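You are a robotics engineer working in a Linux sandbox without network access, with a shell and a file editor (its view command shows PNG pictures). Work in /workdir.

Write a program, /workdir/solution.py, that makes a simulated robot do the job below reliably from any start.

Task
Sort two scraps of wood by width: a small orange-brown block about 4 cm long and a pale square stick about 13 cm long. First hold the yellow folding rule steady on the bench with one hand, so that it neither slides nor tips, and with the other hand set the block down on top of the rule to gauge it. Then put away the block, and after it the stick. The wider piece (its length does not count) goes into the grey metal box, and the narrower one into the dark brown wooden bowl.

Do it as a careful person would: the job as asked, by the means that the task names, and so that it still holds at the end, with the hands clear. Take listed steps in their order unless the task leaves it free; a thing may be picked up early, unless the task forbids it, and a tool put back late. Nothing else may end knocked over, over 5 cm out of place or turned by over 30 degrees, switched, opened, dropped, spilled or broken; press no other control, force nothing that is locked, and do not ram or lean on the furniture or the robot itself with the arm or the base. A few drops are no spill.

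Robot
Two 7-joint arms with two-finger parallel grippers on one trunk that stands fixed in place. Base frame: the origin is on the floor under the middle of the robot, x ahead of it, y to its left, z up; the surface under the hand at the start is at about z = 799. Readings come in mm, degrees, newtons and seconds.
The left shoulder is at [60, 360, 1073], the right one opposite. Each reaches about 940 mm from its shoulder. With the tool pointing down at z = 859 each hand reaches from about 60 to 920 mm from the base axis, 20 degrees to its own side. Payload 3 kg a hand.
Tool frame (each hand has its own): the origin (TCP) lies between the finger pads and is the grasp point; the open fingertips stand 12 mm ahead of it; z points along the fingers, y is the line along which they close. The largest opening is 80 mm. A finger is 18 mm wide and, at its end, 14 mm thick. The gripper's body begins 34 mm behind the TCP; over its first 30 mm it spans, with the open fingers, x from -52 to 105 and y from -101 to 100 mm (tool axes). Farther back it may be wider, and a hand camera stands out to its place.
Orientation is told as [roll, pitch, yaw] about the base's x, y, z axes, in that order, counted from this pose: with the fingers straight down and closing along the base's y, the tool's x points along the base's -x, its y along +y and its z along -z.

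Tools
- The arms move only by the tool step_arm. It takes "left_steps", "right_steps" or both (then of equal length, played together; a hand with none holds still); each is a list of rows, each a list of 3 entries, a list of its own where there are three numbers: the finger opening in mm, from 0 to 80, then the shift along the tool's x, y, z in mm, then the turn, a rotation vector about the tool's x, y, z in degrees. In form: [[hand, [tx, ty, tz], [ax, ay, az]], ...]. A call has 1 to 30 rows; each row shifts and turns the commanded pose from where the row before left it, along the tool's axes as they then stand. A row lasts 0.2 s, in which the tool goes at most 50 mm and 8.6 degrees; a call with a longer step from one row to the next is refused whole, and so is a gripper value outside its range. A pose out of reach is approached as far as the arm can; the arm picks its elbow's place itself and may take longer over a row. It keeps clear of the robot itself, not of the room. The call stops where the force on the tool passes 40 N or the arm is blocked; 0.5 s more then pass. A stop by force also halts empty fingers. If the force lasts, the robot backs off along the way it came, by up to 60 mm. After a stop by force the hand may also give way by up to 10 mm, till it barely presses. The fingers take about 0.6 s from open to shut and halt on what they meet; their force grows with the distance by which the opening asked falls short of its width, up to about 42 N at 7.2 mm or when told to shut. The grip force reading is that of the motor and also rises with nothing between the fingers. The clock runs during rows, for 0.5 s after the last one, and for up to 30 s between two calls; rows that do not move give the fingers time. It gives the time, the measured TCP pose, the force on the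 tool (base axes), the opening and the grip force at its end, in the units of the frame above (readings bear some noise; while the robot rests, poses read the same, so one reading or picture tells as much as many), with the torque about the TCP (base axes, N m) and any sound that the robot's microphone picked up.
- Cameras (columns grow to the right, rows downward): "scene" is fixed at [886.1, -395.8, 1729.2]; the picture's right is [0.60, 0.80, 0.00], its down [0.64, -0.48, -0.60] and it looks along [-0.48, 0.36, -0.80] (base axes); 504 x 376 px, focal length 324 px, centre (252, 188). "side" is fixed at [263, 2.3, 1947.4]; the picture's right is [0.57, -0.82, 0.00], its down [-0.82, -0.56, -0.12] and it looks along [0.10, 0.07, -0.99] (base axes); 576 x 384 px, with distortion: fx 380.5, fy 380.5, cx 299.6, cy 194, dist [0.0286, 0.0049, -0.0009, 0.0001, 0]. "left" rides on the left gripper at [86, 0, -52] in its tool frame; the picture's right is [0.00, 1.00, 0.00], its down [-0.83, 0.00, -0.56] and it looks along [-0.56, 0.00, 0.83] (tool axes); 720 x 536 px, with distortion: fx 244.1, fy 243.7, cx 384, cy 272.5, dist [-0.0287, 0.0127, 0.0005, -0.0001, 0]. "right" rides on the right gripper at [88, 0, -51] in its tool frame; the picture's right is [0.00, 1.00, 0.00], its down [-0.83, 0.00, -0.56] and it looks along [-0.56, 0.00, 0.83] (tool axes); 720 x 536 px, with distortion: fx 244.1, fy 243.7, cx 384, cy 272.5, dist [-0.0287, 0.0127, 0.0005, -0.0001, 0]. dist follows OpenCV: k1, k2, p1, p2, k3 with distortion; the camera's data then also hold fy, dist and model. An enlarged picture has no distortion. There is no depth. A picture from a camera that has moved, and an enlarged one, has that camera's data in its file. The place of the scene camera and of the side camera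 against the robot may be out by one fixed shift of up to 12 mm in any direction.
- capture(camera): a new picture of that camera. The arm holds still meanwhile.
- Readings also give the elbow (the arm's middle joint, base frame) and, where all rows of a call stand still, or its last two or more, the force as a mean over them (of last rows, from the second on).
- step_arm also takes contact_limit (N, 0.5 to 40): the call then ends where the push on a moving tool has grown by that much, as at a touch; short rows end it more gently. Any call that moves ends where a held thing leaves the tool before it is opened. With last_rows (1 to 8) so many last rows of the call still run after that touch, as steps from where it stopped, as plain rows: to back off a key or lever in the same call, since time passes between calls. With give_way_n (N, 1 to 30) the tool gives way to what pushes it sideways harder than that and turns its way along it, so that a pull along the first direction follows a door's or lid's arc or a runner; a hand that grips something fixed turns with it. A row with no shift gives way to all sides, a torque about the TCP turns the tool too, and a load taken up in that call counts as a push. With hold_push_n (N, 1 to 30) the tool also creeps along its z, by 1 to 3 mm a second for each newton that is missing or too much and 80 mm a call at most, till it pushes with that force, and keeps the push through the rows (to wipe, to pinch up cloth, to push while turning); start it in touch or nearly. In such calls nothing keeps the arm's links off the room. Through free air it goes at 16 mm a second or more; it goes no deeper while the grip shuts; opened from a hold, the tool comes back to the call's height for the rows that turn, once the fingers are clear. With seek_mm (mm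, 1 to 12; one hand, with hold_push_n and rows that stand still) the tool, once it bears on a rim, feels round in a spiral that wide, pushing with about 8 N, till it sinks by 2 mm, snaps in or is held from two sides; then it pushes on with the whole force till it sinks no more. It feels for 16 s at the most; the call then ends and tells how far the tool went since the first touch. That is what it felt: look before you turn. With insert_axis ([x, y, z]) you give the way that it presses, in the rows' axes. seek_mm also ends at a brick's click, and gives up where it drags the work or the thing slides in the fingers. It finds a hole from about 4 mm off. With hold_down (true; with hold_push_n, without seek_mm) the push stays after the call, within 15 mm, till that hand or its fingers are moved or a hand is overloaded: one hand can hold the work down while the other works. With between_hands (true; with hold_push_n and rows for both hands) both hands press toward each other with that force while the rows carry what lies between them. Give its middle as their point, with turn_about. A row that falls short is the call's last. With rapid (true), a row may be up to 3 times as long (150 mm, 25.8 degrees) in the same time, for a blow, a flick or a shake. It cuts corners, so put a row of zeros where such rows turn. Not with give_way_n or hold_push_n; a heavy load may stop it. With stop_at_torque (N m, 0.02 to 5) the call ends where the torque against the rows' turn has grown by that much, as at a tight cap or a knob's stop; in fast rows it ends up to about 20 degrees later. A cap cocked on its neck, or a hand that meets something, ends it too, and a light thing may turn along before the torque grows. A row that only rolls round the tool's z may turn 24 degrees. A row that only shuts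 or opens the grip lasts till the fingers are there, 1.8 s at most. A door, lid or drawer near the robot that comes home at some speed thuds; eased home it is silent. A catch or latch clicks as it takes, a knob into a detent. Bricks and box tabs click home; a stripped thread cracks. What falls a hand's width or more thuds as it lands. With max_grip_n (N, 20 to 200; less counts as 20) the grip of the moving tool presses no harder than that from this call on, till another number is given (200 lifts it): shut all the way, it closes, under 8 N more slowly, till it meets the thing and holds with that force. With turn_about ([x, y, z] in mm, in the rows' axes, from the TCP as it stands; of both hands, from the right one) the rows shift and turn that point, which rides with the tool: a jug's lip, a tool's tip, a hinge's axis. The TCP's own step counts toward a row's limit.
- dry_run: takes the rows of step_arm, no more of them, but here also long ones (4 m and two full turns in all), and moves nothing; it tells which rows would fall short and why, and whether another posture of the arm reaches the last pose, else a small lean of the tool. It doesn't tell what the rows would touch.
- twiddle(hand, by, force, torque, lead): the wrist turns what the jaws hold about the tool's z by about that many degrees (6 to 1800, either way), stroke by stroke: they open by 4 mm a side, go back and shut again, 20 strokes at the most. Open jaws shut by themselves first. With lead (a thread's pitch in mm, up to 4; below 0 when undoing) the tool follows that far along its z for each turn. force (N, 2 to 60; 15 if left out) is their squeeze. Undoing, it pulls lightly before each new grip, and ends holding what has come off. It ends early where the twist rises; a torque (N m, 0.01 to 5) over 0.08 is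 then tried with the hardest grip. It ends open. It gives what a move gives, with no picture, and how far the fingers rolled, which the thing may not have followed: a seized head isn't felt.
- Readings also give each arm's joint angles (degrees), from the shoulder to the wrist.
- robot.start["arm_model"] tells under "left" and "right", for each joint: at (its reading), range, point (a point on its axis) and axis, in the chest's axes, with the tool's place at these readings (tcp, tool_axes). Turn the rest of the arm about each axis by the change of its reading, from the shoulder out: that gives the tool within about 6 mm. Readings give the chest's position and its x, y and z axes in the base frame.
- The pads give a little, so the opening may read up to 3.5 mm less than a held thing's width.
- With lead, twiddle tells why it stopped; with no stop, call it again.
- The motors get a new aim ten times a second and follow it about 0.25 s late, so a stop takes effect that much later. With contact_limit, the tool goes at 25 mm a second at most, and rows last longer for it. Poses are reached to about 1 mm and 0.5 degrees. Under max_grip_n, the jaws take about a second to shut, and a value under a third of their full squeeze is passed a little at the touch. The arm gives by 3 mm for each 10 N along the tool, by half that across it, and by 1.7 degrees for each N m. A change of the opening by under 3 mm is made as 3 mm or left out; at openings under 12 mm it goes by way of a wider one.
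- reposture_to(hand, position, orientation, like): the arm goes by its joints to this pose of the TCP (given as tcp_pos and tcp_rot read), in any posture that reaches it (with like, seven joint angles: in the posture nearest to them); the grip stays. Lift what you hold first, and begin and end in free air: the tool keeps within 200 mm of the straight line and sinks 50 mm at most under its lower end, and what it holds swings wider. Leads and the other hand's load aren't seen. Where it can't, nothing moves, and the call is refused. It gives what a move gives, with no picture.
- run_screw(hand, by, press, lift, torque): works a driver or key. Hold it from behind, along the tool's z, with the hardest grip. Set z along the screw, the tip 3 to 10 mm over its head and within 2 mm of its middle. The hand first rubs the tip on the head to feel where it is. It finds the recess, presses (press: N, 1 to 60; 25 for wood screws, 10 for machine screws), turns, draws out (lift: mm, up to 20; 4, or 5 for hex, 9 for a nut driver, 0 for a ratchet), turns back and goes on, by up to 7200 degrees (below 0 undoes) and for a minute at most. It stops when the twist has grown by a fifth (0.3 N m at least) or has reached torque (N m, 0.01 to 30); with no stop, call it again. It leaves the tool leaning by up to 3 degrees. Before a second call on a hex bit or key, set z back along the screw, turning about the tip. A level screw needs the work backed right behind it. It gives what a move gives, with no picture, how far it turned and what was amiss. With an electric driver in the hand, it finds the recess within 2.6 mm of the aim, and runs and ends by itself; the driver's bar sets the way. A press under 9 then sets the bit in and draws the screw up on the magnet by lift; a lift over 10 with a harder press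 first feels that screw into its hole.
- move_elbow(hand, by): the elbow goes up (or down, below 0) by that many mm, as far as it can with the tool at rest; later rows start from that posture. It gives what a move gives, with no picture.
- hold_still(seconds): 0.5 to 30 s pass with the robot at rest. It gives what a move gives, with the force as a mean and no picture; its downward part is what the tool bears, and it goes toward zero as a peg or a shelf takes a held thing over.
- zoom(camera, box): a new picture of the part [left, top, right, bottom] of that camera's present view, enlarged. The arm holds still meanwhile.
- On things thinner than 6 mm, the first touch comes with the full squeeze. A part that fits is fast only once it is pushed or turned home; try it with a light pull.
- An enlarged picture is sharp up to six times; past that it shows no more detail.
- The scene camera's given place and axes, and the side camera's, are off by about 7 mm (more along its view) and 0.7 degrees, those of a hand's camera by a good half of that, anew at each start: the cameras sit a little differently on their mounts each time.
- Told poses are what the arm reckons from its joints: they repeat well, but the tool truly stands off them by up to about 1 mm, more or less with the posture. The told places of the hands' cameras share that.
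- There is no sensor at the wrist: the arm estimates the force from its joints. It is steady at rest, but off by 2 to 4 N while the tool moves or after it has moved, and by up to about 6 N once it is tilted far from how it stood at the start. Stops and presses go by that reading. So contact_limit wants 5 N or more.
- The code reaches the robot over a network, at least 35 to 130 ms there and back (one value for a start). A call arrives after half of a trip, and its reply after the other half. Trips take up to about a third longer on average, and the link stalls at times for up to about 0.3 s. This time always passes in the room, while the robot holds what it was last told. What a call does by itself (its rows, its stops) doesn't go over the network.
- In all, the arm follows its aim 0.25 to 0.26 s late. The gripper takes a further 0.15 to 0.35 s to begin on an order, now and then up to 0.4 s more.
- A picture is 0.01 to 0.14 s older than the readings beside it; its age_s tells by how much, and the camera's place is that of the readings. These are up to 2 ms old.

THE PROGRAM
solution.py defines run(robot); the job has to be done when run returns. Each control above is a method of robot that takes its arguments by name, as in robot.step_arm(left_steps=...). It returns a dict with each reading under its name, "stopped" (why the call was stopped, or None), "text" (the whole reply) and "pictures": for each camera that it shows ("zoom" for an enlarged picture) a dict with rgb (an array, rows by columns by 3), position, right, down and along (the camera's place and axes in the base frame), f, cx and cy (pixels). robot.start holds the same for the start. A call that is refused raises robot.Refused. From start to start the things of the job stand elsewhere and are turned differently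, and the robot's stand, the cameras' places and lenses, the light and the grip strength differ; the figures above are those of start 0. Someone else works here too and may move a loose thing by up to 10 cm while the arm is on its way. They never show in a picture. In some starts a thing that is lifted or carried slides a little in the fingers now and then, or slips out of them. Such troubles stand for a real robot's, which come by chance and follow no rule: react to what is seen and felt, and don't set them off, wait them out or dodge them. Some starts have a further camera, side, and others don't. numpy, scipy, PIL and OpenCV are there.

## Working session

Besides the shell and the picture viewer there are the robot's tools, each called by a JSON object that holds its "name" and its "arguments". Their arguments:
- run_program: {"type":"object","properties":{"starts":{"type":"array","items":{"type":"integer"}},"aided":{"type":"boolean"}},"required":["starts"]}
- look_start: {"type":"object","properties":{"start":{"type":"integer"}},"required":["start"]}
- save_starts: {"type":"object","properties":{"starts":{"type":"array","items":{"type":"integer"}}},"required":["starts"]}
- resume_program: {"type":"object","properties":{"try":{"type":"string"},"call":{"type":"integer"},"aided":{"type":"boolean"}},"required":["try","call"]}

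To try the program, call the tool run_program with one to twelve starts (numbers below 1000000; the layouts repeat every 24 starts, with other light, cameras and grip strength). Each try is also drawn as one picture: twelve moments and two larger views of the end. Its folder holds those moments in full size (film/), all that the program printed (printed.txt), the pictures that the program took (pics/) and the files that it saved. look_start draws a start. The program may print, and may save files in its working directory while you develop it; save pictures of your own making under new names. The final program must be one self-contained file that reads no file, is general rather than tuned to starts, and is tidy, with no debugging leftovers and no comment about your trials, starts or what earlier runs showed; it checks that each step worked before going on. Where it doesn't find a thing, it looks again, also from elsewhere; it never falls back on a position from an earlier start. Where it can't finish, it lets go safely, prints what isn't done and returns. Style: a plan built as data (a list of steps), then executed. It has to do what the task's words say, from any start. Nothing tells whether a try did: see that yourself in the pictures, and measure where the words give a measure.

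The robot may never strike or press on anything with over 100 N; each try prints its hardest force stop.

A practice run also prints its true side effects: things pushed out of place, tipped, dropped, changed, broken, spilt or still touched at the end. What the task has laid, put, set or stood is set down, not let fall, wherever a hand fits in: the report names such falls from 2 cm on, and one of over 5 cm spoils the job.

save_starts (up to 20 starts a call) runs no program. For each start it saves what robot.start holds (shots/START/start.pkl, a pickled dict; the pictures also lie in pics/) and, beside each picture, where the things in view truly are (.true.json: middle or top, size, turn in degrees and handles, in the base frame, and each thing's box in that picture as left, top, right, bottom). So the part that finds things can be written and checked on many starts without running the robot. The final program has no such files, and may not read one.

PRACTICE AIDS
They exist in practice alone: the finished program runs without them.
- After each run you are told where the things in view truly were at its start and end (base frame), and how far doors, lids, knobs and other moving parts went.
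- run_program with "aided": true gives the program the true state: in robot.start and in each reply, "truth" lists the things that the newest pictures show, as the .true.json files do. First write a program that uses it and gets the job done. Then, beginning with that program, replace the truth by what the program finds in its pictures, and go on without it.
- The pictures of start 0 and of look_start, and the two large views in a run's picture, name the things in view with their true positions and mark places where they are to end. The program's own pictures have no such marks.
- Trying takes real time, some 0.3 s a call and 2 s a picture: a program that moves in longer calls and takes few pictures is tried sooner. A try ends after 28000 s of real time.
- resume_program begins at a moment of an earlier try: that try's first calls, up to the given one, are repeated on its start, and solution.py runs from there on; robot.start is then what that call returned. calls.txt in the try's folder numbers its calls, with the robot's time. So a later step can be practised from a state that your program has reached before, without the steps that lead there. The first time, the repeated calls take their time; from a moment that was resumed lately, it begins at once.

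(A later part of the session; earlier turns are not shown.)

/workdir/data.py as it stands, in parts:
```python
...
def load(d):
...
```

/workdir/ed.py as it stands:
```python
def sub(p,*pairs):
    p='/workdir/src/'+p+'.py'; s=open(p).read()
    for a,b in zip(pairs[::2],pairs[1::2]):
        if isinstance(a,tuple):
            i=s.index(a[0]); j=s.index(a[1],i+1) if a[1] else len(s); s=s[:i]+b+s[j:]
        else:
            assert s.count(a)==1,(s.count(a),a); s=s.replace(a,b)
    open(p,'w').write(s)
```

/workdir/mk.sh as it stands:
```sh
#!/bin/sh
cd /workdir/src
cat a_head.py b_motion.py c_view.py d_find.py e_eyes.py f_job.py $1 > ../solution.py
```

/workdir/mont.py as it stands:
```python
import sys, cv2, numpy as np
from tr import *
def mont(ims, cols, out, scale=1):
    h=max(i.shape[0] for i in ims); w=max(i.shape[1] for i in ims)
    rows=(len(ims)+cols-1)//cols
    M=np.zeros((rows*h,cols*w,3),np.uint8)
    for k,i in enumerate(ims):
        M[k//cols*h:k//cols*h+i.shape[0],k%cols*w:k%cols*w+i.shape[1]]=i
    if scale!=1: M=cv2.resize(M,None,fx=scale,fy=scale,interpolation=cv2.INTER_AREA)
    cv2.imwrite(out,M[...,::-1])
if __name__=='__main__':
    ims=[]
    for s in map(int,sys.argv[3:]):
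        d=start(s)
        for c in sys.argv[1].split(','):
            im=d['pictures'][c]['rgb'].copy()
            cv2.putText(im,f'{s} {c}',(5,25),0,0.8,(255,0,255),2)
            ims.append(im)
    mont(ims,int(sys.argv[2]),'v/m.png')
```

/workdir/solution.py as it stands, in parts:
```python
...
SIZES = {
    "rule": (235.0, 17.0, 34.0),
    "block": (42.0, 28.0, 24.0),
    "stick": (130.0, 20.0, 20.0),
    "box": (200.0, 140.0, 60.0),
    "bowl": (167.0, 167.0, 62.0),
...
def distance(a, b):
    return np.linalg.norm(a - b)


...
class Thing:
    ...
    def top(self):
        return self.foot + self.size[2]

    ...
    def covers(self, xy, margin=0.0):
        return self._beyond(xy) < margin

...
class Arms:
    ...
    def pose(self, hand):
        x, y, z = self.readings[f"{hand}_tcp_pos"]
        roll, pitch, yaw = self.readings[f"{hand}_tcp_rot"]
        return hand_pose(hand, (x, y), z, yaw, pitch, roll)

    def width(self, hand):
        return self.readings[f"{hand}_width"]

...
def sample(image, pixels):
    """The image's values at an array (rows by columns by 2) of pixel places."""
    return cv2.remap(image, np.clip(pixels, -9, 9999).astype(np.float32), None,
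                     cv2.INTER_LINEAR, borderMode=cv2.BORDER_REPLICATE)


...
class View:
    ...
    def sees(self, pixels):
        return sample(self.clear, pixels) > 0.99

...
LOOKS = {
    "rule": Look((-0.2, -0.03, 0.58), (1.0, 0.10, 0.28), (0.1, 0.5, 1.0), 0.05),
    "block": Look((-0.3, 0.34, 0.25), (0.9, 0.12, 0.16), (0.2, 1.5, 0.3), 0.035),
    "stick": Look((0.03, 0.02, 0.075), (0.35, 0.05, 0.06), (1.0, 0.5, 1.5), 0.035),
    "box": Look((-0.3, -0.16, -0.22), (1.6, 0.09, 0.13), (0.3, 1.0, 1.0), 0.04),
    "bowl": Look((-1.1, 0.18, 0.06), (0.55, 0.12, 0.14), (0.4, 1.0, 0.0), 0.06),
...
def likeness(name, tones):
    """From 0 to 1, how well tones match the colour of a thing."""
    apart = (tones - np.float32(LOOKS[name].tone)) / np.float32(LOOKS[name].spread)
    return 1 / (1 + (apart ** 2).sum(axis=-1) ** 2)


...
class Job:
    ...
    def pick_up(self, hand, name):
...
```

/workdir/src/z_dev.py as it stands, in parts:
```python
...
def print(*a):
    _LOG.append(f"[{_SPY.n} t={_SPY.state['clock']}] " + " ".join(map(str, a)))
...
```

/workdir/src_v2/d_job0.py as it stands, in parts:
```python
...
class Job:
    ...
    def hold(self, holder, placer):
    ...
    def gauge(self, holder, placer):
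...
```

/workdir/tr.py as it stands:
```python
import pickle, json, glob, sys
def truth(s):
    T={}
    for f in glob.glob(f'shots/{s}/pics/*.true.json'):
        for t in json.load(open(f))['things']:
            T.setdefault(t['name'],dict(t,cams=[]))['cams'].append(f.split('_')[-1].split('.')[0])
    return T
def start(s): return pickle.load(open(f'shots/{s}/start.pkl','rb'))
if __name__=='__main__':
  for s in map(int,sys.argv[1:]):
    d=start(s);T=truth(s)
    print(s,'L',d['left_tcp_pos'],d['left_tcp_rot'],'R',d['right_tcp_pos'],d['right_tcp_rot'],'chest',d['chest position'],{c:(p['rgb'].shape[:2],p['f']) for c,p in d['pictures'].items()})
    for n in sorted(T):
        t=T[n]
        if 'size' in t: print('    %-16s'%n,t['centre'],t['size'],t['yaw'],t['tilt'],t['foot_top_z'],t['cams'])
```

```bash
cd /workdir && python - <<'E'
import pickle,numpy as np
for e in pickle.load(open('runs/016_start31/log.pkl','rb')):
    st=e['state']
    if 170<st['clock']<205 and e['call']!='dry_run': print(e['n'],e['call'],st['clock'],st['left_tcp_pos'],st['left_width'],e['truth']['box']['centre'],e['truth']['block']['centre'])
E
grep -E "MOVED|DROP|Could" runs/016_start31/dev.txt | cut -c1-200
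```

```text
122 step_arm 172.4 [385.7, -28.0, 864.1] 43.9 [591.0, 246.0, 837.0] [384.0, -28.0, 854.0]
123 step_arm 173.4 [384.2, -27.5, 864.3] 43.9 [591.0, 246.0, 837.0] [384.0, -27.0, 853.0]
124 step_arm 174.4 [384.7, -28.0, 864.5] 43.9 [591.0, 246.0, 837.0] [385.0, -27.0, 854.0]
125 step_arm 175.8 [384.9, -27.9, 864.7] 27.2 [591.0, 246.0, 837.0] [385.0, -27.0, 854.0]
126 step_arm 177.4 [384.8, -28.1, 884.2] 27.2 [591.0, 246.0, 837.0] [385.0, -27.0, 873.0]
128 step_arm 183.1 [481.6, 87.9, 904.6] 27.2 [591.0, 246.0, 837.0] [480.0, 88.0, 892.0]
129 step_arm 184.3 [481.8, 87.8, 904.7] 27.2 [591.0, 246.0, 837.0] [480.0, 88.0, 892.0]
130 step_arm 186.1 [481.8, 87.8, 904.7] 27.2 [591.0, 246.0, 837.0] [480.0, 88.0, 892.0]
132 step_arm 190.2 [481.7, 87.9, 904.7] 27.2 [591.0, 246.0, 837.0] [480.0, 88.0, 892.0]
135 step_arm 192.5 [573.3, 223.5, 911.0] 27.2 [591.0, 246.0, 837.0] [573.0, 224.0, 895.0]
136 step_arm 195.1 [573.2, 223.1, 910.8] 0.0 [601.0, 188.0, 837.0] [572.0, 222.0, 823.0]
137 hold_still 196.7 [573.2, 223.1, 910.8] 0.0 [601.0, 188.0, 837.0] [572.0, 222.0, 823.0]
138 step_arm 198.1 [573.2, 223.1, 910.8] 16.0 [601.0, 188.0, 837.0] [572.0, 222.0, 823.0]
140 step_arm 201.4 [420.1, 429.1, 1096.8] 79.9 [601.0, 188.0, 837.0] [572.0, 222.0, 823.0]
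142 step_arm 202.5 [420.3, 429.0, 1096.7] 79.9 [601.0, 188.0, 837.0] [572.0, 222.0, 823.0]
[48 t=69.5]    DROP Error-free first [411.   2. 904.  -0.  -0. -14.]
[49 t=71.7]    MOVED block [410.0, 2.0, 900.0] -14.0 -> [412.0, -2.0, 819.0] -3.0 tilt 0 [410.6, 2.0, 904.2] [552.1, -82.5, 830.8]
[49 t=71.7] Could not set the block down on the rule: the block slipped out of the fingers.
[135 t=192.5]    DROP Error-free second [573. 224. 911.   0.  -0. -32.]
[136 t=195.1]    MOVED block [573.0, 224.0, 895.0] 148.0 -> [572.0, 222.0, 823.0] 146.0 tilt 0 [573.2, 223.1, 910.8] [420.7, -429.2, 1098.3]
[136 t=195.1]    MOVED box [591.0, 246.0, 837.0] -128.0 -> [601.0, 188.0, 837.0] -128.0 tilt 0 [573.2, 223.1, 910.8] [420.7, -429.2, 1098.3]
[136 t=195.1] Could not put the block into the box: the block slipped out of the fingers.
[340 t=444.7]    DROP Error-free stick [ 660. -254.  859.   -0.    0.   -3.]
[341 t=447.3] Could not put the stick into the bowl: the stick slipped out of the fingers.
```

```bash
cd /workdir && python - <<'E'
from ed import sub
sub('d_find',
'''    profile = np.mean([sample(view.tones, lines + k * outline.tangents[:, None]) for k in np.linspace(-1, 1, 7)], axis=0)
''',
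'''    profile = np.mean([sample(view.tones, lines + k * outline.tangents[:, None])
                       for k in np.linspace(-1, 1, 7)], axis=0)
''',
'''    return outline.pixels + offset[:, None] * outline.normals, seen, seen & crest[rows, best] & (slope[rows, best + 1] > LOOKS[name].faintest)
''',
'''    distinct = crest[rows, best] & (slope[rows, best + 1] > LOOKS[name].faintest)
    return outline.pixels + offset[:, None] * outline.normals, seen, seen & distinct
''',
'''        return np.concatenate([(apart / np.sqrt(1 + apart ** 2))[usable], change[:3] / 30, (candidate.size[:2] - usual) / 6])
''',
'''        bounded = apart / np.sqrt(1 + apart ** 2)
        return np.concatenate([bounded[usable], change[:3] / 30, (candidate.size[:2] - usual) / 6])
''',
'''    return [(likeness(thing.name, sample(view.tones, pixels)) * view.sees(pixels)).sum() / max(view.sees(pixels).sum(), 1)
            for pixels in (top[None], ring[None])]
''',
'''    matches = [likeness(thing.name, sample(view.tones, pixels))[view.sees(pixels)]
               for pixels in (top[None], ring[None])]
    return [match.sum() / max(len(match), 1) for match in matches]
''')
sub('e_eyes',
'''"""Whether a view from well above a vessel shows its colour where, after a shove, it would bar the way to a target."""''',
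'''"""Whether a view from above shows a vessel's colour where, if moved, it would bar the way to a target."""''',
'''        near = [thing for thing in self.things.values() if thing.name not in carried and thing.covers(target.xy, 3 * SHOVE)]
''',
'''        near = [thing for thing in self.things.values()
                if thing.name not in carried and thing.covers(target.xy, 3 * SHOVE)]
''')
sub('f_job',
'''        if abs(self.arms.width(holder) - SIZES["rule"][1]) > 5 or distance(self.arms.pose(holder)[:2], self.stance.hold[:2]) > 10:
''',
'''        gripped = abs(self.arms.width(holder) - SIZES["rule"][1]) <= 5
        if not gripped or distance(self.arms.pose(holder)[:2], self.stance.hold[:2]) > 10:
''',
'''    def pick_up(self, hand, name):
''',
'''    def pick_up(self, hand, name):
        """Takes a piece from wherever it now lies, and feels that it comes along."""
''')
sub('a_head',
'''SHOVE = 100.0
''',
'''
# How far someone else may move a loose thing between two looks.
SHOVE = 100.0
''')
E
./mk.sh && python -c "import solution" && grep -n -i -E "open\(|pickle|truth|start [0-9]|trial|debug|todo|print\(" solution.py; md5sum solution.py
```

```text
1326:            print(f"Could not {step.aim}: {trouble}.")
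1344:        print(f"Not done: {'; '.join(undone)}.")
1346:        print("Done: the block was gauged on the rule and both pieces are put away.")
d3b4e63ad1eec134fdde61141dfdddea  solution.py
```

{"name": "run_program", "arguments": {"starts": [100]}}

```text
start 100: the program ran to its end; ended at 177 s after 135 calls; force stops 0; side effects: none; picture: runs/028_start100/film.png
truly, at the start (base frame, mm): folding rule middle [421.0, 20.0, 816.0], turned -120.0 degrees; wood offcut middle [613.0, 227.0, 811.0], turned 23.0 degrees; offcut tray middle [444.0, 382.0, 829.0], turned 38.0 degrees; ash pen blank middle [588.0, -191.0, 809.0], turned 38.0 degrees; walnut bowl middle [365.0, -299.0, 830.0], turned -174.0 degrees; skew scraper middle [767.0, 207.0, 816.0], turned 82.0 degrees; banjo lock lever middle [930.0, 361.0, 938.0], turned to -0.0 degrees (shut 0.0, open 70.0); tool rest lock handle middle [1007.0, 363.0, 1061.0], turned to -0.0 degrees (shut 0.0, open 50.0); dovetail scraper middle [827.0, 161.0, 816.0], turned 85.0 degrees; tailstock lock lever middle [922.0, -109.0, 1028.0], turned to -0.0 degrees (shut 0.0, open 80.0); meter power button middle [645.0, -439.0, 822.0], slid to -0.0 (shut 0.0, open 2.0); felt buffer middle [778.0, -308.0, 823.0], turned -96.0 degrees; oil bottle cap middle [876.0, -374.0, 952.0], turned -96.0 degrees; moisture meter middle [687.0, -443.0, 810.0], turned -6.0 degrees
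truly, at the end (base frame, mm): folding rule middle [420.0, 20.0, 816.0], turned -119.0 degrees; wood offcut middle [443.0, 384.0, 815.0], turned -53.0 degrees; offcut tray middle [444.0, 382.0, 829.0], turned 38.0 degrees; ash pen blank middle [365.0, -298.0, 841.0], turned 31.0 degrees; walnut bowl middle [365.0, -299.0, 830.0], turned -174.0 degrees; meter power button middle [645.0, -439.0, 822.0], slid to -0.0 (shut 0.0, open 2.0); moisture meter middle [687.0, -443.0, 810.0], turned -6.0 degrees; paint brush middle [515.0, -681.0, 806.0], turned -94.0 degrees; oak bowl middle [692.0, -580.0, 828.0], turned -96.0 degrees; wax tin lid middle [585.0, -729.0, 831.0], turned -96.0 degrees; wax tin middle [585.0, -729.0, 816.0], turned -96.0 degrees
truly, parts that move: banjo lock lever turns from 0 (shut) to 70 (open) degrees: -0 at the start, -0 to -0 on the way, -0 at the end; tool rest lock handle turns from 0 (shut) to 50 (open) degrees: -0 at the start, -0 to -0 on the way, -0 at the end; tailstock lock lever turns from 0 (shut) to 80 (open) degrees: -0 at the start, -0 to -0 on the way, -0 at the end; meter power button slides from 0 (shut) to 2 (open) mm: -0 at the start, -0 to -0 on the way, -0 at the end
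Done: the block was gauged on the rule and both pieces are put away.
```

View /workdir/runs/028_start100/film.png

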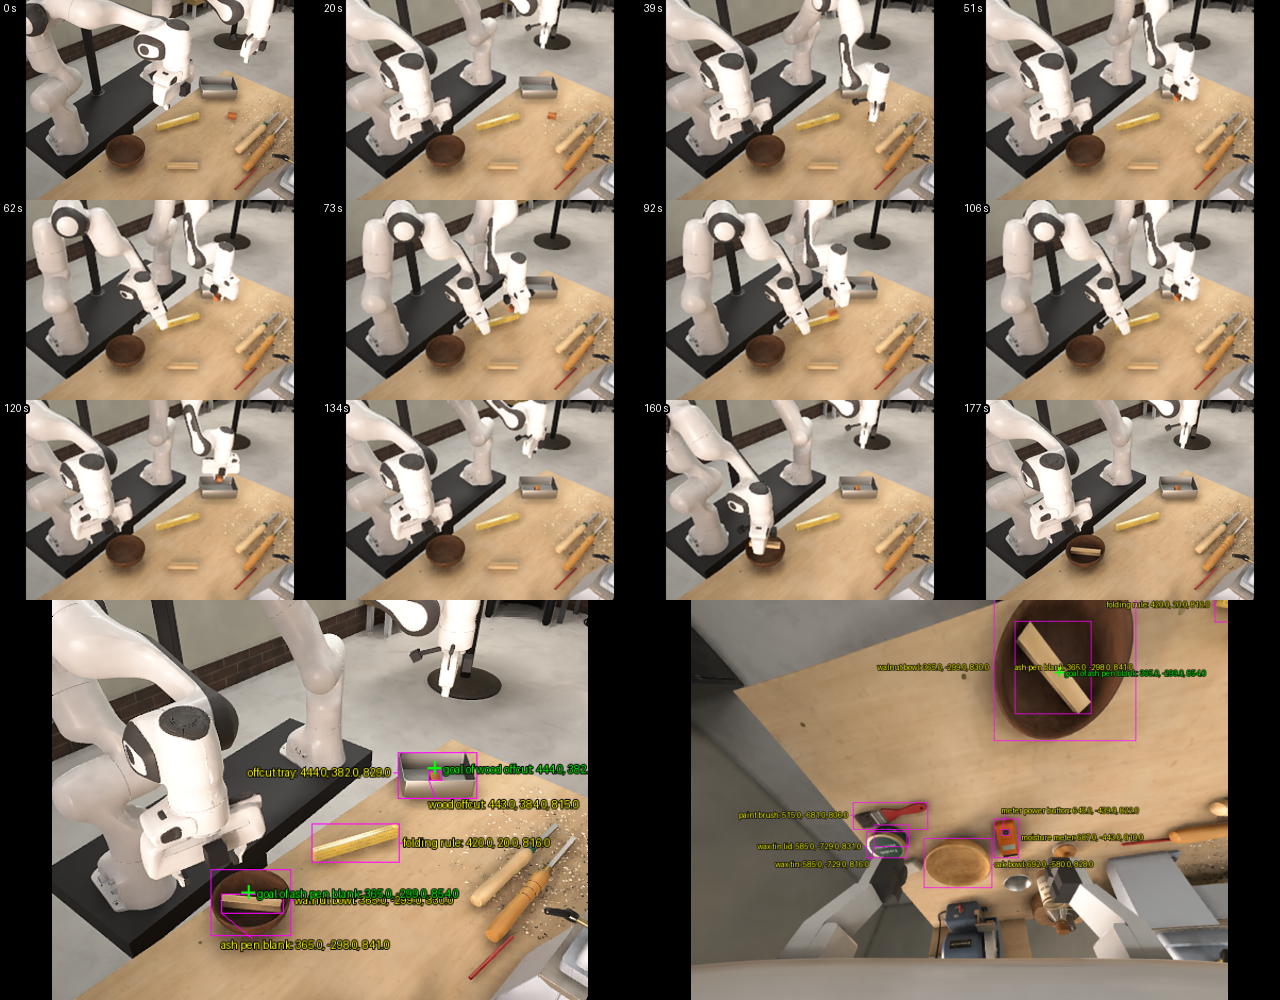

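```bash
cd /workdir && ls runs/028_start100 runs/028_start100/film runs/028_start100/pics | tr '\n' ' '; sed -n 40,80p runs/028_start100/calls.txt | cut -c1-160; cat mrun.py
```

```text
runs/028_start100: calls.txt film film.png pics printed.txt solution.py  runs/028_start100/film: 00_0s.png 01_20s.png 02_39s.png 03_51s.png 04_62s.png 05_73s.png 06_92s.png 07_106s.png 08_120s.png 09_134s.png 10_160s.png 11_177s.png  runs/028_start100/pics: 000_left.json 000_left.png 000_right.json 000_right.png 000_scene.json 000_scene.png 000_side.json 000_side.png 002_left.json 002_left.png 003_right.json 003_right.png 005_left.json 005_left.png 006_right.json 006_right.png 009_left.json 009_left.png 010_right.json 010_right.png 015_left.json 015_left.png 020_left.json 020_left.png 027_left.json 027_left.png 043_right.json 043_right.png 050_right.json 050_right.png 060_left.json 060_left.png 071_left.json 071_left.png 075_left.json 075_left.png 082_left.json 082_left.png 100_left.json 100_left.png 105_left.json 105_left.png 116_left.json 116_left.png 122_right.json 122_right.png 127_right.json 127_right.png 133_right.json 133_right.png 142_right.json 142_right.png 147_right.json 147_right.png 157_right.json 157_right.png 40 62.4 s step_arm
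41 62.5 s capture
42 63.6 s step_arm
43 64.6 s step_arm
44 67.8 s step_arm
45 69.4 s step_arm
46 71.0 s step_arm
47 71.1 s dry_run
48 73.3 s step_arm
49 73.5 s capture
50 74.5 s step_arm
51 75.5 s step_arm
52 77.7 s step_arm
53 80.0 s step_arm
54 81.1 s hold_still
55 82.5 s step_arm
56 84.5 s step_arm
57 86.7 s hold_still
58 86.8 s capture
59 87.0 s dry_run
60 87.1 s dry_run
61 88.1 s step_arm
62 88.2 s capture
63 89.2 s dry_run
64 90.2 s step_arm
65 91.2 s step_arm
66 92.2 s step_arm
67 94.8 s step_arm
68 94.9 s capture
69 96.0 s step_arm
70 97.0 s step_arm
71 99.8 s step_arm
72 101.8 s step_arm
73 103.4 s step_arm
74 103.5 s dry_run
75 105.8 s step_arm
76 107.2 s step_arm
77 109.0 s step_arm
78 109.1 s dry_run
79 113.9 s step_arm
80 114.0 s dry_run
import sys,glob,cv2,os
from mont import mont
d=sys.argv[1]; cols=int(sys.argv[2]); sc=float(sys.argv[3]); sel=sys.argv[4:]
fs=sorted(f for f in glob.glob(d+'/pics/*.png') if not os.path.basename(f).startswith('000'))
if sel: fs=[f for f in sorted(glob.glob(d+'/pics/*.png')) if str(int(os.path.basename(f).split('_')[0])) in sel]
ims=[]
for f in fs:
    im=cv2.imread(f)[...,::-1].copy(); cv2.putText(im,os.path.basename(f)[:-4],(5,im.shape[0]-10),0,1.2,(255,0,255),3); ims.append(im)
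mont(ims,cols,'v/m.png',sc)
```

{"name": "run_program", "arguments": {"starts": [20,21,22,23,5017,77003,310430,654321,888887,123458]}}

```text
start 20: the program ran to its end; ended at 174 s after 135 calls; force stops 0; side effects: none; picture: runs/029_start20/film.png
truly, at the start (base frame, mm): folding rule middle [493.0, -73.0, 816.0], turned -158.0 degrees; wood offcut middle [667.0, 195.0, 811.0], turned 107.0 degrees; offcut tray middle [458.0, 470.0, 829.0], turned 52.0 degrees; ash pen blank middle [713.0, -235.0, 809.0], turned -109.0 degrees; walnut bowl middle [594.0, -448.0, 830.0], turned 167.0 degrees; meter power button middle [786.0, -394.0, 822.0], slid to -0.0 (shut 0.0, open 2.0); skew scraper middle [803.0, 263.0, 816.0], turned 91.0 degrees; moisture meter middle [827.0, -392.0, 810.0], turned 3.0 degrees; oil bottle cap middle [1003.0, -293.0, 952.0], turned -87.0 degrees; felt buffer middle [895.0, -244.0, 823.0], turned -87.0 degrees; dovetail scraper middle [870.0, 226.0, 816.0], turned 94.0 degrees; banjo lock lever middle [940.0, 441.0, 938.0], turned to -0.0 degrees (shut 0.0, open 70.0)
truly, at the end (base frame, mm): folding rule middle [493.0, -73.0, 816.0], turned -158.0 degrees; wood offcut middle [458.0, 470.0, 815.0], turned 142.0 degrees; offcut tray middle [458.0, 470.0, 829.0], turned 52.0 degrees; ash pen blank middle [593.0, -448.0, 841.0], turned -136.0 degrees; walnut bowl middle [594.0, -448.0, 830.0], turned 167.0 degrees
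truly, parts that move: meter power button slides from 0 (shut) to 2 (open) mm: -0 at the start, -0 to -0 on the way, -0 at the end; banjo lock lever turns from 0 (shut) to 70 (open) degrees: -0 at the start, -0 to -0 on the way, -0 at the end; tailstock lock lever turns from 0 (shut) to 80 (open) degrees: -0 at the start, -0 to -0 on the way, -0 at the end; cherry faceplate screw turns from 0 (shut) to 180 (open) degrees: 0 at the start, 0 to 0 on the way, 0 at the end
Done: the block was gauged on the rule and both pieces are put away.

start 21: the program ran to its end; ended at 182 s after 144 calls; force stops 0; side effects: none; picture: runs/029_start21/film.png
truly, at the start (base frame, mm): folding rule middle [447.0, -26.0, 816.0], turned 108.0 degrees; wood offcut middle [650.0, 137.0, 811.0], turned -105.0 degrees; offcut tray middle [547.0, 488.0, 829.0], turned 170.0 degrees; ash pen blank middle [701.0, -213.0, 809.0], turned -142.0 degrees; walnut bowl middle [490.0, -392.0, 830.0], turned -59.0 degrees; skew scraper middle [752.0, 246.0, 817.0], turned 89.0 degrees; meter power button middle [718.0, -410.0, 822.0], slid to -0.0 (shut 0.0, open 2.0); dovetail scraper middle [818.0, 208.0, 817.0], turned 92.0 degrees; moisture meter middle [760.0, -409.0, 810.0], turned 1.0 degrees; felt buffer middle [832.0, -262.0, 823.0], turned -89.0 degrees; banjo lock lever middle [893.0, 421.0, 938.0], turned to -0.0 degrees (shut 0.0, open 70.0)
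truly, at the end (base frame, mm): folding rule middle [448.0, -26.0, 816.0], turned 108.0 degrees; wood offcut middle [549.0, 488.0, 815.0], turned -9.0 degrees; offcut tray middle [547.0, 488.0, 829.0], turned 170.0 degrees; ash pen blank middle [489.0, -393.0, 840.0], turned -146.0 degrees; walnut bowl middle [489.0, -393.0, 830.0], turned -59.0 degrees; meter power button middle [718.0, -410.0, 822.0], slid to -0.0 (shut 0.0, open 2.0); paint brush middle [622.0, -668.0, 806.0], turned -87.0 degrees; moisture meter middle [760.0, -409.0, 810.0], turned 1.0 degrees
truly, parts that move: meter power button slides from 0 (shut) to 2 (open) mm: -0 at the start, -0 to -0 on the way, -0 at the end; banjo lock lever turns from 0 (shut) to 70 (open) degrees: -0 at the start, -0 to -0 on the way, -0 at the end; tailstock lock lever turns from 0 (shut) to 80 (open) degrees: -0 at the start, -0 to -0 on the way, -0 at the end; speed dial turns from 0 (shut) to 270 (open) degrees: 60 at the start, 60 to 60 on the way, 60 at the end; main switch turns from 0 (shut) to 90 (open) degrees: 90 at the start, 90 to 90 on the way, 90 at the end; stop button slides from 0 (shut) to 4 (open) mm: -0 at the start, -0 to -0 on the way, -0 at the end; direction switch turns from 0 (shut) to 80 (open) degrees: 0 at the start, 0 to 0 on the way, 0 at the end; start button slides from 0 (shut) to 4 (open) mm: -0 at the start, -0 to -0 on the way, -0 at the end
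Done: the block was gauged on the rule and both pieces are put away.

start 22: the program ran to its end; ended at 180 s after 138 calls; force stops 0; side effects: none; picture: runs/029_start22/film.png
truly, at the start (base frame, mm): folding rule middle [495.0, -85.0, 817.0], turned -135.0 degrees; wood offcut middle [561.0, 131.0, 812.0], turned 151.0 degrees; offcut tray middle [393.0, 462.0, 830.0], turned 50.0 degrees; ash pen blank middle [596.0, -251.0, 810.0], turned 38.0 degrees; walnut bowl middle [412.0, -353.0, 831.0], turned 124.0 degrees; meter power button middle [695.0, -347.0, 823.0], slid to -0.0 (shut 0.0, open 2.0); moisture meter middle [737.0, -344.0, 811.0], turned 4.0 degrees; skew scraper middle [700.0, 311.0, 817.0], turned 92.0 degrees; felt buffer middle [802.0, -194.0, 824.0], turned -86.0 degrees; oil bottle cap middle [910.0, -242.0, 953.0], turned -86.0 degrees; dovetail scraper middle [768.0, 276.0, 817.0], turned 95.0 degrees; oak bowl middle [766.0, -477.0, 829.0], turned -86.0 degrees; tailstock lock lever middle [909.0, 27.0, 1029.0], turned to -0.0 degrees (shut 0.0, open 80.0); finishing oil bottle middle [910.0, -242.0, 879.0], turned -86.0 degrees
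truly, at the end (base frame, mm): folding rule middle [494.0, -85.0, 817.0], turned -135.0 degrees; wood offcut middle [391.0, 463.0, 816.0], turned 140.0 degrees; offcut tray middle [393.0, 462.0, 830.0], turned 50.0 degrees; ash pen blank middle [412.0, -353.0, 841.0], turned 38.0 degrees; walnut bowl middle [412.0, -353.0, 831.0], turned 124.0 degrees; paint brush middle [610.0, -608.0, 807.0], turned -84.0 degrees; meter power button middle [695.0, -347.0, 823.0], slid to -0.0 (shut 0.0, open 2.0); skew scraper middle [700.0, 311.0, 817.0], turned 92.0 degrees; moisture meter middle [737.0, -344.0, 811.0], turned 4.0 degrees; wax tin lid middle [688.0, -643.0, 832.0], turned -86.0 degrees; oak bowl middle [766.0, -477.0, 829.0], turned -86.0 degrees; wax tin middle [688.0, -643.0, 817.0], turned -86.0 degrees; banjo lock lever middle [834.0, 491.0, 939.0], turned to -0.0 degrees (shut 0.0, open 70.0)
truly, parts that move: meter power button slides from 0 (shut) to 2 (open) mm: -0 at the start, -0 to -0 on the way, -0 at the end; tailstock lock lever turns from 0 (shut) to 80 (open) degrees: -0 at the start, -0 to -0 on the way, -0 at the end; banjo lock lever turns from 0 (shut) to 70 (open) degrees: -0 at the start, -0 to -0 on the way, -0 at the end; tailstock slides from 0 (shut) to 380 (open) mm: 0 at the start, 0 to 0 on the way, 0 at the end
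Done: the block was gauged on the rule and both pieces are put away.

start 23: the program ran to its end; ended at 178 s after 137 calls; force stops 0; side effects: none; picture: runs/029_start23/film.png
truly, at the start (base frame, mm): folding rule middle [472.0, -204.0, 817.0], turned -88.0 degrees; wood offcut middle [704.0, -87.0, 812.0], turned -73.0 degrees; offcut tray middle [497.0, 192.0, 830.0], turned -140.0 degrees; ash pen blank middle [641.0, -224.0, 810.0], turned 15.0 degrees; walnut bowl middle [523.0, -456.0, 831.0], turned -14.0 degrees
truly, at the end (base frame, mm): folding rule middle [472.0, -205.0, 817.0], turned -88.0 degrees; wood offcut middle [499.0, 194.0, 816.0], turned -141.0 degrees; offcut tray middle [497.0, 192.0, 830.0], turned -140.0 degrees; ash pen blank middle [523.0, -456.0, 842.0], turned 15.0 degrees; walnut bowl middle [523.0, -456.0, 831.0], turned -14.0 degrees; meter power button middle [749.0, -423.0, 823.0], slid to -0.0 (shut 0.0, open 2.0); paint brush middle [640.0, -675.0, 807.0], turned -89.0 degrees
truly, parts that move: meter power button slides from 0 (shut) to 2 (open) mm: -0 at the start, -0 to -0 on the way, -0 at the end; banjo lock lever turns from 0 (shut) to 70 (open) degrees: -0 at the start, -0 to -0 on the way, -0 at the end; tailstock slides from 0 (shut) to 380 (open) mm: 0 at the start, 0 to 0 on the way, 0 at the end
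Done: the block was gauged on the rule and both pieces are put away.

start 5017: the program ran to its end; ended at 177 s after 138 calls; force stops 0; side effects: none; picture: runs/029_start5017/film.png
truly, at the start (base frame, mm): folding rule middle [513.0, -70.0, 825.0], turned -110.0 degrees; wood offcut middle [616.0, 179.0, 820.0], turned 90.0 degrees; offcut tray middle [401.0, 239.0, 838.0], turned -109.0 degrees; ash pen blank middle [671.0, -161.0, 818.0], turned 0.0 degrees; walnut bowl middle [461.0, -328.0, 839.0], turned 118.0 degrees; meter power button middle [696.0, -298.0, 831.0], slid to -0.0 (shut 0.0, open 2.0); moisture meter middle [737.0, -296.0, 819.0], turned 3.0 degrees; tailstock lock lever middle [913.0, 73.0, 1037.0], turned to -0.0 degrees (shut 0.0, open 80.0); skew scraper middle [708.0, 359.0, 826.0], turned 91.0 degrees; felt buffer middle [804.0, -147.0, 832.0], turned -87.0 degrees; oil bottle cap middle [912.0, -196.0, 962.0], turned -87.0 degrees; dovetail scraper middle [775.0, 323.0, 826.0], turned 94.0 degrees
truly, at the end (base frame, mm): folding rule middle [513.0, -70.0, 825.0], turned -110.0 degrees; wood offcut middle [402.0, 239.0, 824.0], turned 162.0 degrees; offcut tray middle [401.0, 239.0, 838.0], turned -109.0 degrees; ash pen blank middle [461.0, -328.0, 849.0], turned 0.0 degrees; walnut bowl middle [461.0, -328.0, 839.0], turned 119.0 degrees; paint brush middle [608.0, -559.0, 815.0], turned -85.0 degrees; wax tin lid middle [685.0, -594.0, 840.0], turned -87.0 degrees; skew scraper middle [708.0, 359.0, 826.0], turned 91.0 degrees; meter power button middle [696.0, -298.0, 831.0], slid to -0.0 (shut 0.0, open 2.0); wax tin middle [685.0, -594.0, 825.0], turned -87.0 degrees; oak bowl middle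 [765.0, -429.0, 837.0], turned -87.0 degrees; moisture meter middle [737.0, -296.0, 819.0], turned 3.0 degrees
truly, parts that move: meter power button slides from 0 (shut) to 2 (open) mm: -0 at the start, -0 to -0 on the way, -0 at the end; tailstock lock lever turns from 0 (shut) to 80 (open) degrees: -0 at the start, -0 to -0 on the way, -0 at the end; banjo lock lever turns from 0 (shut) to 70 (open) degrees: -0 at the start, -0 to -0 on the way, -0 at the end; tailstock slides from 0 (shut) to 380 (open) mm: 0 at the start, 0 to 0 on the way, 0 at the end; cherry faceplate screw turns from 0 (shut) to 180 (open) degrees: 0 at the start, 0 to 0 on the way, 0 at the end
Done: the block was gauged on the rule and both pieces are put away.

start 77003: the program ran to its end; ended at 194 s after 147 calls; force stops 0; side effects: none; picture: runs/029_start77003/film.png
truly, at the start (base frame, mm): folding rule middle [415.0, -153.0, 825.0], turned 57.0 degrees; wood offcut middle [600.0, -109.0, 820.0], turned 65.0 degrees; offcut tray middle [429.0, 158.0, 838.0], turned -83.0 degrees; ash pen blank middle [568.0, -398.0, 818.0], turned -122.0 degrees; walnut bowl middle [417.0, -375.0, 840.0], turned 94.0 degrees; meter power button middle [673.0, -441.0, 831.0], slid to -0.0 (shut 0.0, open 2.0); moisture meter middle [715.0, -443.0, 819.0], turned -2.0 degrees; paint brush middle [562.0, -693.0, 815.0], turned -90.0 degrees
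truly, at the end (base frame, mm): folding rule middle [415.0, -153.0, 825.0], turned 57.0 degrees; wood offcut middle [431.0, 158.0, 824.0], turned 96.0 degrees; offcut tray middle [429.0, 158.0, 838.0], turned -83.0 degrees; ash pen blank middle [418.0, -375.0, 850.0], turned -128.0 degrees; walnut bowl middle [417.0, -375.0, 840.0], turned 93.0 degrees; meter power button middle [673.0, -441.0, 831.0], slid to -0.0 (shut 0.0, open 2.0); moisture meter middle [715.0, -443.0, 819.0], turned -2.0 degrees; paint brush middle [562.0, -693.0, 815.0], turned -90.0 degrees; oak bowl middle [731.0, -578.0, 837.0], turned -92.0 degrees
truly, parts that move: meter power button slides from 0 (shut) to 2 (open) mm: -0 at the start, -0 to -0 on the way, -0 at the end; tailstock lock lever turns from 0 (shut) to 80 (open) degrees: -0 at the start, -0 to -0 on the way, -0 at the end; banjo lock lever turns from 0 (shut) to 70 (open) degrees: -0 at the start, -0 to -0 on the way, -0 at the end
Done: the block was gauged on the rule and both pieces are put away.

start 310430: the program ran to its end; ended at 188 s after 138 calls; force stops 0; side effects: none; picture: runs/029_start310430/film.png
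truly, at the start (base frame, mm): folding rule middle [376.0, 246.0, 819.0], turned -167.0 degrees; wood offcut middle [547.0, 89.0, 814.0], turned -132.0 degrees; offcut tray middle [526.0, 437.0, 832.0], turned -97.0 degrees; ash pen blank middle [607.0, -185.0, 812.0], turned -3.0 degrees; walnut bowl middle [403.0, -313.0, 833.0], turned 126.0 degrees; tailstock lock lever middle [919.0, 5.0, 1031.0], turned to -0.0 degrees (shut 0.0, open 80.0); skew scraper middle [722.0, 296.0, 820.0], turned 90.0 degrees; oil bottle cap middle [910.0, -264.0, 956.0], turned -88.0 degrees; felt buffer middle [804.0, -212.0, 826.0], turned -88.0 degrees; meter power button middle [691.0, -360.0, 825.0], slid to -0.0 (shut 0.0, open 2.0); tailstock handwheel middle [1014.0, -59.0, 1182.0], turned to 0.0 degrees (shut 0.0, open 9000.0); banjo lock lever middle [863.0, 471.0, 941.0], turned to -0.0 degrees (shut 0.0, open 70.0); dovetail scraper middle [788.0, 259.0, 820.0], turned 93.0 degrees; moisture meter middle [732.0, -359.0, 813.0], turned 2.0 degrees; finishing oil bottle middle [910.0, -264.0, 881.0], turned -88.0 degrees; tailstock quill middle [1011.0, 53.0, 1180.0], slid to 0.0 (shut 0.0, open 75.0)
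truly, at the end (base frame, mm): folding rule middle [377.0, 248.0, 819.0], turned -166.0 degrees; wood offcut middle [524.0, 437.0, 818.0], turned 172.0 degrees; offcut tray middle [526.0, 437.0, 832.0], turned -97.0 degrees; ash pen blank middle [403.0, -313.0, 844.0], turned -3.0 degrees; walnut bowl middle [403.0, -313.0, 833.0], turned 126.0 degrees; paint brush middle [595.0, -618.0, 809.0], turned -86.0 degrees; meter power button middle [691.0, -360.0, 825.0], slid to -0.0 (shut 0.0, open 2.0); moisture meter middle [732.0, -359.0, 813.0], turned 2.0 degrees; wax tin lid middle [671.0, -656.0, 834.0], turned -88.0 degrees; oak bowl middle [757.0, -493.0, 831.0], turned -88.0 degrees; skew scraper middle [722.0, 296.0, 820.0], turned 90.0 degrees; wax tin middle [671.0, -656.0, 819.0], turned -88.0 degrees
truly, parts that move: tailstock lock lever turns from 0 (shut) to 80 (open) degrees: -0 at the start, -0 to -0 on the way, -0 at the end; meter power button slides from 0 (shut) to 2 (open) mm: -0 at the start, -0 to -0 on the way, -0 at the end; tailstock handwheel turns from 0 (shut) to 9000 (open) degrees: 0 at the start, 0 to 0 on the way, 0 at the end; banjo lock lever turns from 0 (shut) to 70 (open) degrees: -0 at the start, -0 to -0 on the way, -0 at the end; tailstock quill slides from 0 (shut) to 75 (open) mm: 0 at the start, 0 to 0 on the way, 0 at the end; main switch turns from 0 (shut) to 90 (open) degrees: 90 at the start, 90 to 90 on the way, 90 at the end; speed dial turns from 0 (shut) to 270 (open) degrees: 60 at the start, 60 to 60 on the way, 60 at the end
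Done: the block was gauged on the rule and both pieces are put away.

start 654321: the program ran to its end; ended at 168 s after 136 calls; force stops 0; side effects: none; picture: runs/029_start654321/film.png
truly, at the start (base frame, mm): folding rule middle [430.0, -130.0, 813.0], turned -67.0 degrees; wood offcut middle [686.0, 323.0, 808.0], turned 8.0 degrees; offcut tray middle [430.0, 462.0, 826.0], turned -145.0 degrees; ash pen blank middle [697.0, -245.0, 806.0], turned 158.0 degrees; walnut bowl middle [536.0, -455.0, 827.0], turned -92.0 degrees; skew scraper middle [784.0, 303.0, 813.0], turned 92.0 degrees; dovetail scraper middle [851.0, 267.0, 813.0], turned 95.0 degrees; meter power button middle [776.0, -355.0, 819.0], slid to -0.0 (shut 0.0, open 2.0); moisture meter middle [817.0, -352.0, 807.0], turned 4.0 degrees; tailstock lock lever middle [991.0, 18.0, 1025.0], turned to -0.0 degrees (shut 0.0, open 80.0); pencil middle [893.0, 39.0, 800.0], turned 90.0 degrees; felt buffer middle [883.0, -203.0, 820.0], turned -86.0 degrees; oil bottle cap middle [991.0, -251.0, 949.0], turned -86.0 degrees; banjo lock lever middle [918.0, 482.0, 935.0], turned to -0.0 degrees (shut 0.0, open 70.0)
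truly, at the end (base frame, mm): folding rule middle [429.0, -131.0, 813.0], turned -67.0 degrees; wood offcut middle [430.0, 462.0, 812.0], turned -55.0 degrees; offcut tray middle [430.0, 462.0, 826.0], turned -145.0 degrees; ash pen blank middle [534.0, -456.0, 837.0], turned 154.0 degrees; walnut bowl middle [535.0, -455.0, 827.0], turned -91.0 degrees; paint brush middle [689.0, -616.0, 802.0], turned -84.0 degrees
truly, parts that move: meter power button slides from 0 (shut) to 2 (open) mm: -0 at the start, -0 to -0 on the way, -0 at the end; tailstock lock lever turns from 0 (shut) to 80 (open) degrees: -0 at the start, -0 to -0 on the way, -0 at the end; banjo lock lever turns from 0 (shut) to 70 (open) degrees: -0 at the start, -0 to -0 on the way, -0 at the end; tool rest lock handle turns from 0 (shut) to 50 (open) degrees: -0 at the start, -0 to -0 on the way, -0 at the end; tool rest stem slides from 0 (shut) to 35 (open) mm: -0 at the start, -0 to -0 on the way, -0 at the end; tool rest turns from 0 (shut) to -100 (open) degrees: -0 at the start, -0 to -0 on the way, -0 at the end; tool rest banjo slides from 0 (shut) to 85 (open) mm: 0 at the start, 0 to 0 on the way, 0 at the end
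Done: the block was gauged on the rule and both pieces are put away.

start 888887: the program ran to its end; ended at 177 s after 132 calls; force stops 0; side effects: none; picture: runs/029_start888887/film.png
truly, at the start (base frame, mm): folding rule middle [472.0, -204.0, 816.0], turned -88.0 degrees; wood offcut middle [704.0, -87.0, 811.0], turned -73.0 degrees; offcut tray middle [497.0, 192.0, 829.0], turned -140.0 degrees; ash pen blank middle [641.0, -224.0, 809.0], turned 15.0 degrees; walnut bowl middle [523.0, -456.0, 830.0], turned -14.0 degrees; meter power button middle [749.0, -423.0, 822.0], slid to -0.0 (shut 0.0, open 2.0); moisture meter middle [791.0, -424.0, 810.0], turned -1.0 degrees; oak bowl middle [808.0, -559.0, 828.0], turned -91.0 degrees; paint brush middle [640.0, -675.0, 806.0], turned -89.0 degrees; felt buffer middle [870.0, -280.0, 823.0], turned -91.0 degrees; oil bottle cap middle [973.0, -338.0, 953.0], turned -91.0 degrees; wax tin lid middle [714.0, -717.0, 831.0], turned -91.0 degrees
truly, at the end (base frame, mm): folding rule middle [472.0, -204.0, 816.0], turned -88.0 degrees; wood offcut middle [497.0, 191.0, 815.0], turned -140.0 degrees; offcut tray middle [497.0, 192.0, 829.0], turned -140.0 degrees; ash pen blank middle [523.0, -456.0, 841.0], turned 6.0 degrees; walnut bowl middle [523.0, -456.0, 830.0], turned -13.0 degrees; meter power button middle [749.0, -423.0, 822.0], slid to -0.0 (shut 0.0, open 2.0); paint brush middle [640.0, -675.0, 806.0], turned -89.0 degrees
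truly, parts that move: meter power button slides from 0 (shut) to 2 (open) mm: -0 at the start, -0 to -0 on the way, -0 at the end; tailstock lock lever turns from 0 (shut) to 80 (open) degrees: -0 at the start, -0 to -0 on the way, -0 at the end; banjo lock lever turns from 0 (shut) to 70 (open) degrees: -0 at the start, -0 to -0 on the way, -0 at the end; tailstock slides from 0 (shut) to 380 (open) mm: 0 at the start, 0 to 0 on the way, 0 at the end
Done: the block was gauged on the rule and both pieces are put away.

start 123458: the program ran to its end; ended at 185 s after 138 calls; force stops 0; side effects: none; picture: runs/029_start123458/film.png
truly, at the start (base frame, mm): folding rule middle [491.0, -187.0, 808.0], turned 83.0 degrees; wood offcut middle [732.0, 23.0, 803.0], turned 60.0 degrees; offcut tray middle [384.0, 489.0, 821.0], turned 108.0 degrees; ash pen blank middle [661.0, -181.0, 801.0], turned 87.0 degrees; walnut bowl middle [414.0, -497.0, 822.0], turned -15.0 degrees; skew scraper middle [728.0, 272.0, 809.0], turned 89.0 degrees; meter power button middle [691.0, -384.0, 814.0], slid to -0.0 (shut 0.0, open 2.0); moisture meter middle [733.0, -383.0, 802.0], turned 1.0 degrees; dovetail scraper middle [794.0, 234.0, 809.0], turned 92.0 degrees; oil bottle cap middle [912.0, -289.0, 945.0], turned -89.0 degrees
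truly, at the end (base frame, mm): folding rule middle [492.0, -187.0, 808.0], turned 83.0 degrees; wood offcut middle [384.0, 488.0, 807.0], turned 108.0 degrees; offcut tray middle [384.0, 489.0, 821.0], turned 108.0 degrees; ash pen blank middle [413.0, -497.0, 833.0], turned 34.0 degrees; walnut bowl middle [414.0, -497.0, 822.0], turned -15.0 degrees; meter power button middle [691.0, -384.0, 814.0], slid to -0.0 (shut 0.0, open 2.0); paint brush middle [594.0, -641.0, 798.0], turned -87.0 degrees; moisture meter middle [733.0, -383.0, 802.0], turned 1.0 degrees; wax tin lid middle [669.0, -679.0, 823.0], turned -89.0 degrees; oak bowl middle [756.0, -518.0, 820.0], turned -89.0 degrees; skew scraper middle [728.0, 272.0, 809.0], turned 89.0 degrees; wax tin middle [669.0, -679.0, 808.0], turned -89.0 degrees
truly, parts that move: meter power button slides from 0 (shut) to 2 (open) mm: -0 at the start, -0 to -0 on the way, -0 at the end; tailstock lock lever turns from 0 (shut) to 80 (open) degrees: -0 at the start, -0 to -0 on the way, -0 at the end; banjo lock lever turns from 0 (shut) to 70 (open) degrees: -0 at the start, -0 to -0 on the way, -0 at the end; tailstock slides from 0 (shut) to 380 (open) mm: 0 at the start, 0 to 0 on the way, 0 at the end; tailstock quill slides from 0 (shut) to 75 (open) mm: 0 at the start, 0 to 0 on the way, 0 at the end; tailstock handwheel turns from 0 (shut) to 9000 (open) degrees: 0 at the start, 0 to 0 on the way, 0 at the end; cherry faceplate screw turns from 0 (shut) to 180 (open) degrees: 0 at the start, 0 to 0 on the way, 0 at the end
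Done: the block was gauged on the rule and both pieces are put away.
```

```bash
cd /workdir && cat > fin.py <<'E'
import sys,glob,os,cv2,numpy as np
from mont import mont
A=[];B=[]
for d in sorted(glob.glob(sys.argv[1]),key=lambda d:int(d.split('start')[1])):
    fs=[f for f in sorted(glob.glob(d+'/pics/*.png')) if not os.path.basename(f).startswith('000')][6:]
    cams=['left' in os.path.basename(f) for f in fs]
    k=next(i for i in range(1,len(fs)) if cams[i] and not cams[i-1])+1
    for f,out in((fs[k],A),(sorted(glob.glob(d+'/film/*.png'))[-1],B)):
        im=cv2.imread(f)[...,::-1].copy(); im=cv2.resize(im,(720,536)); cv2.putText(im,d.split('start')[1],(5,520),0,1.5,(255,0,255),3); out.append(im)
mont(A,4,'v/gauge.png',0.55); mont(B,4,'v/ends.png',0.55)
E
python fin.py 'runs/029*'
```

```text
(no output)
```

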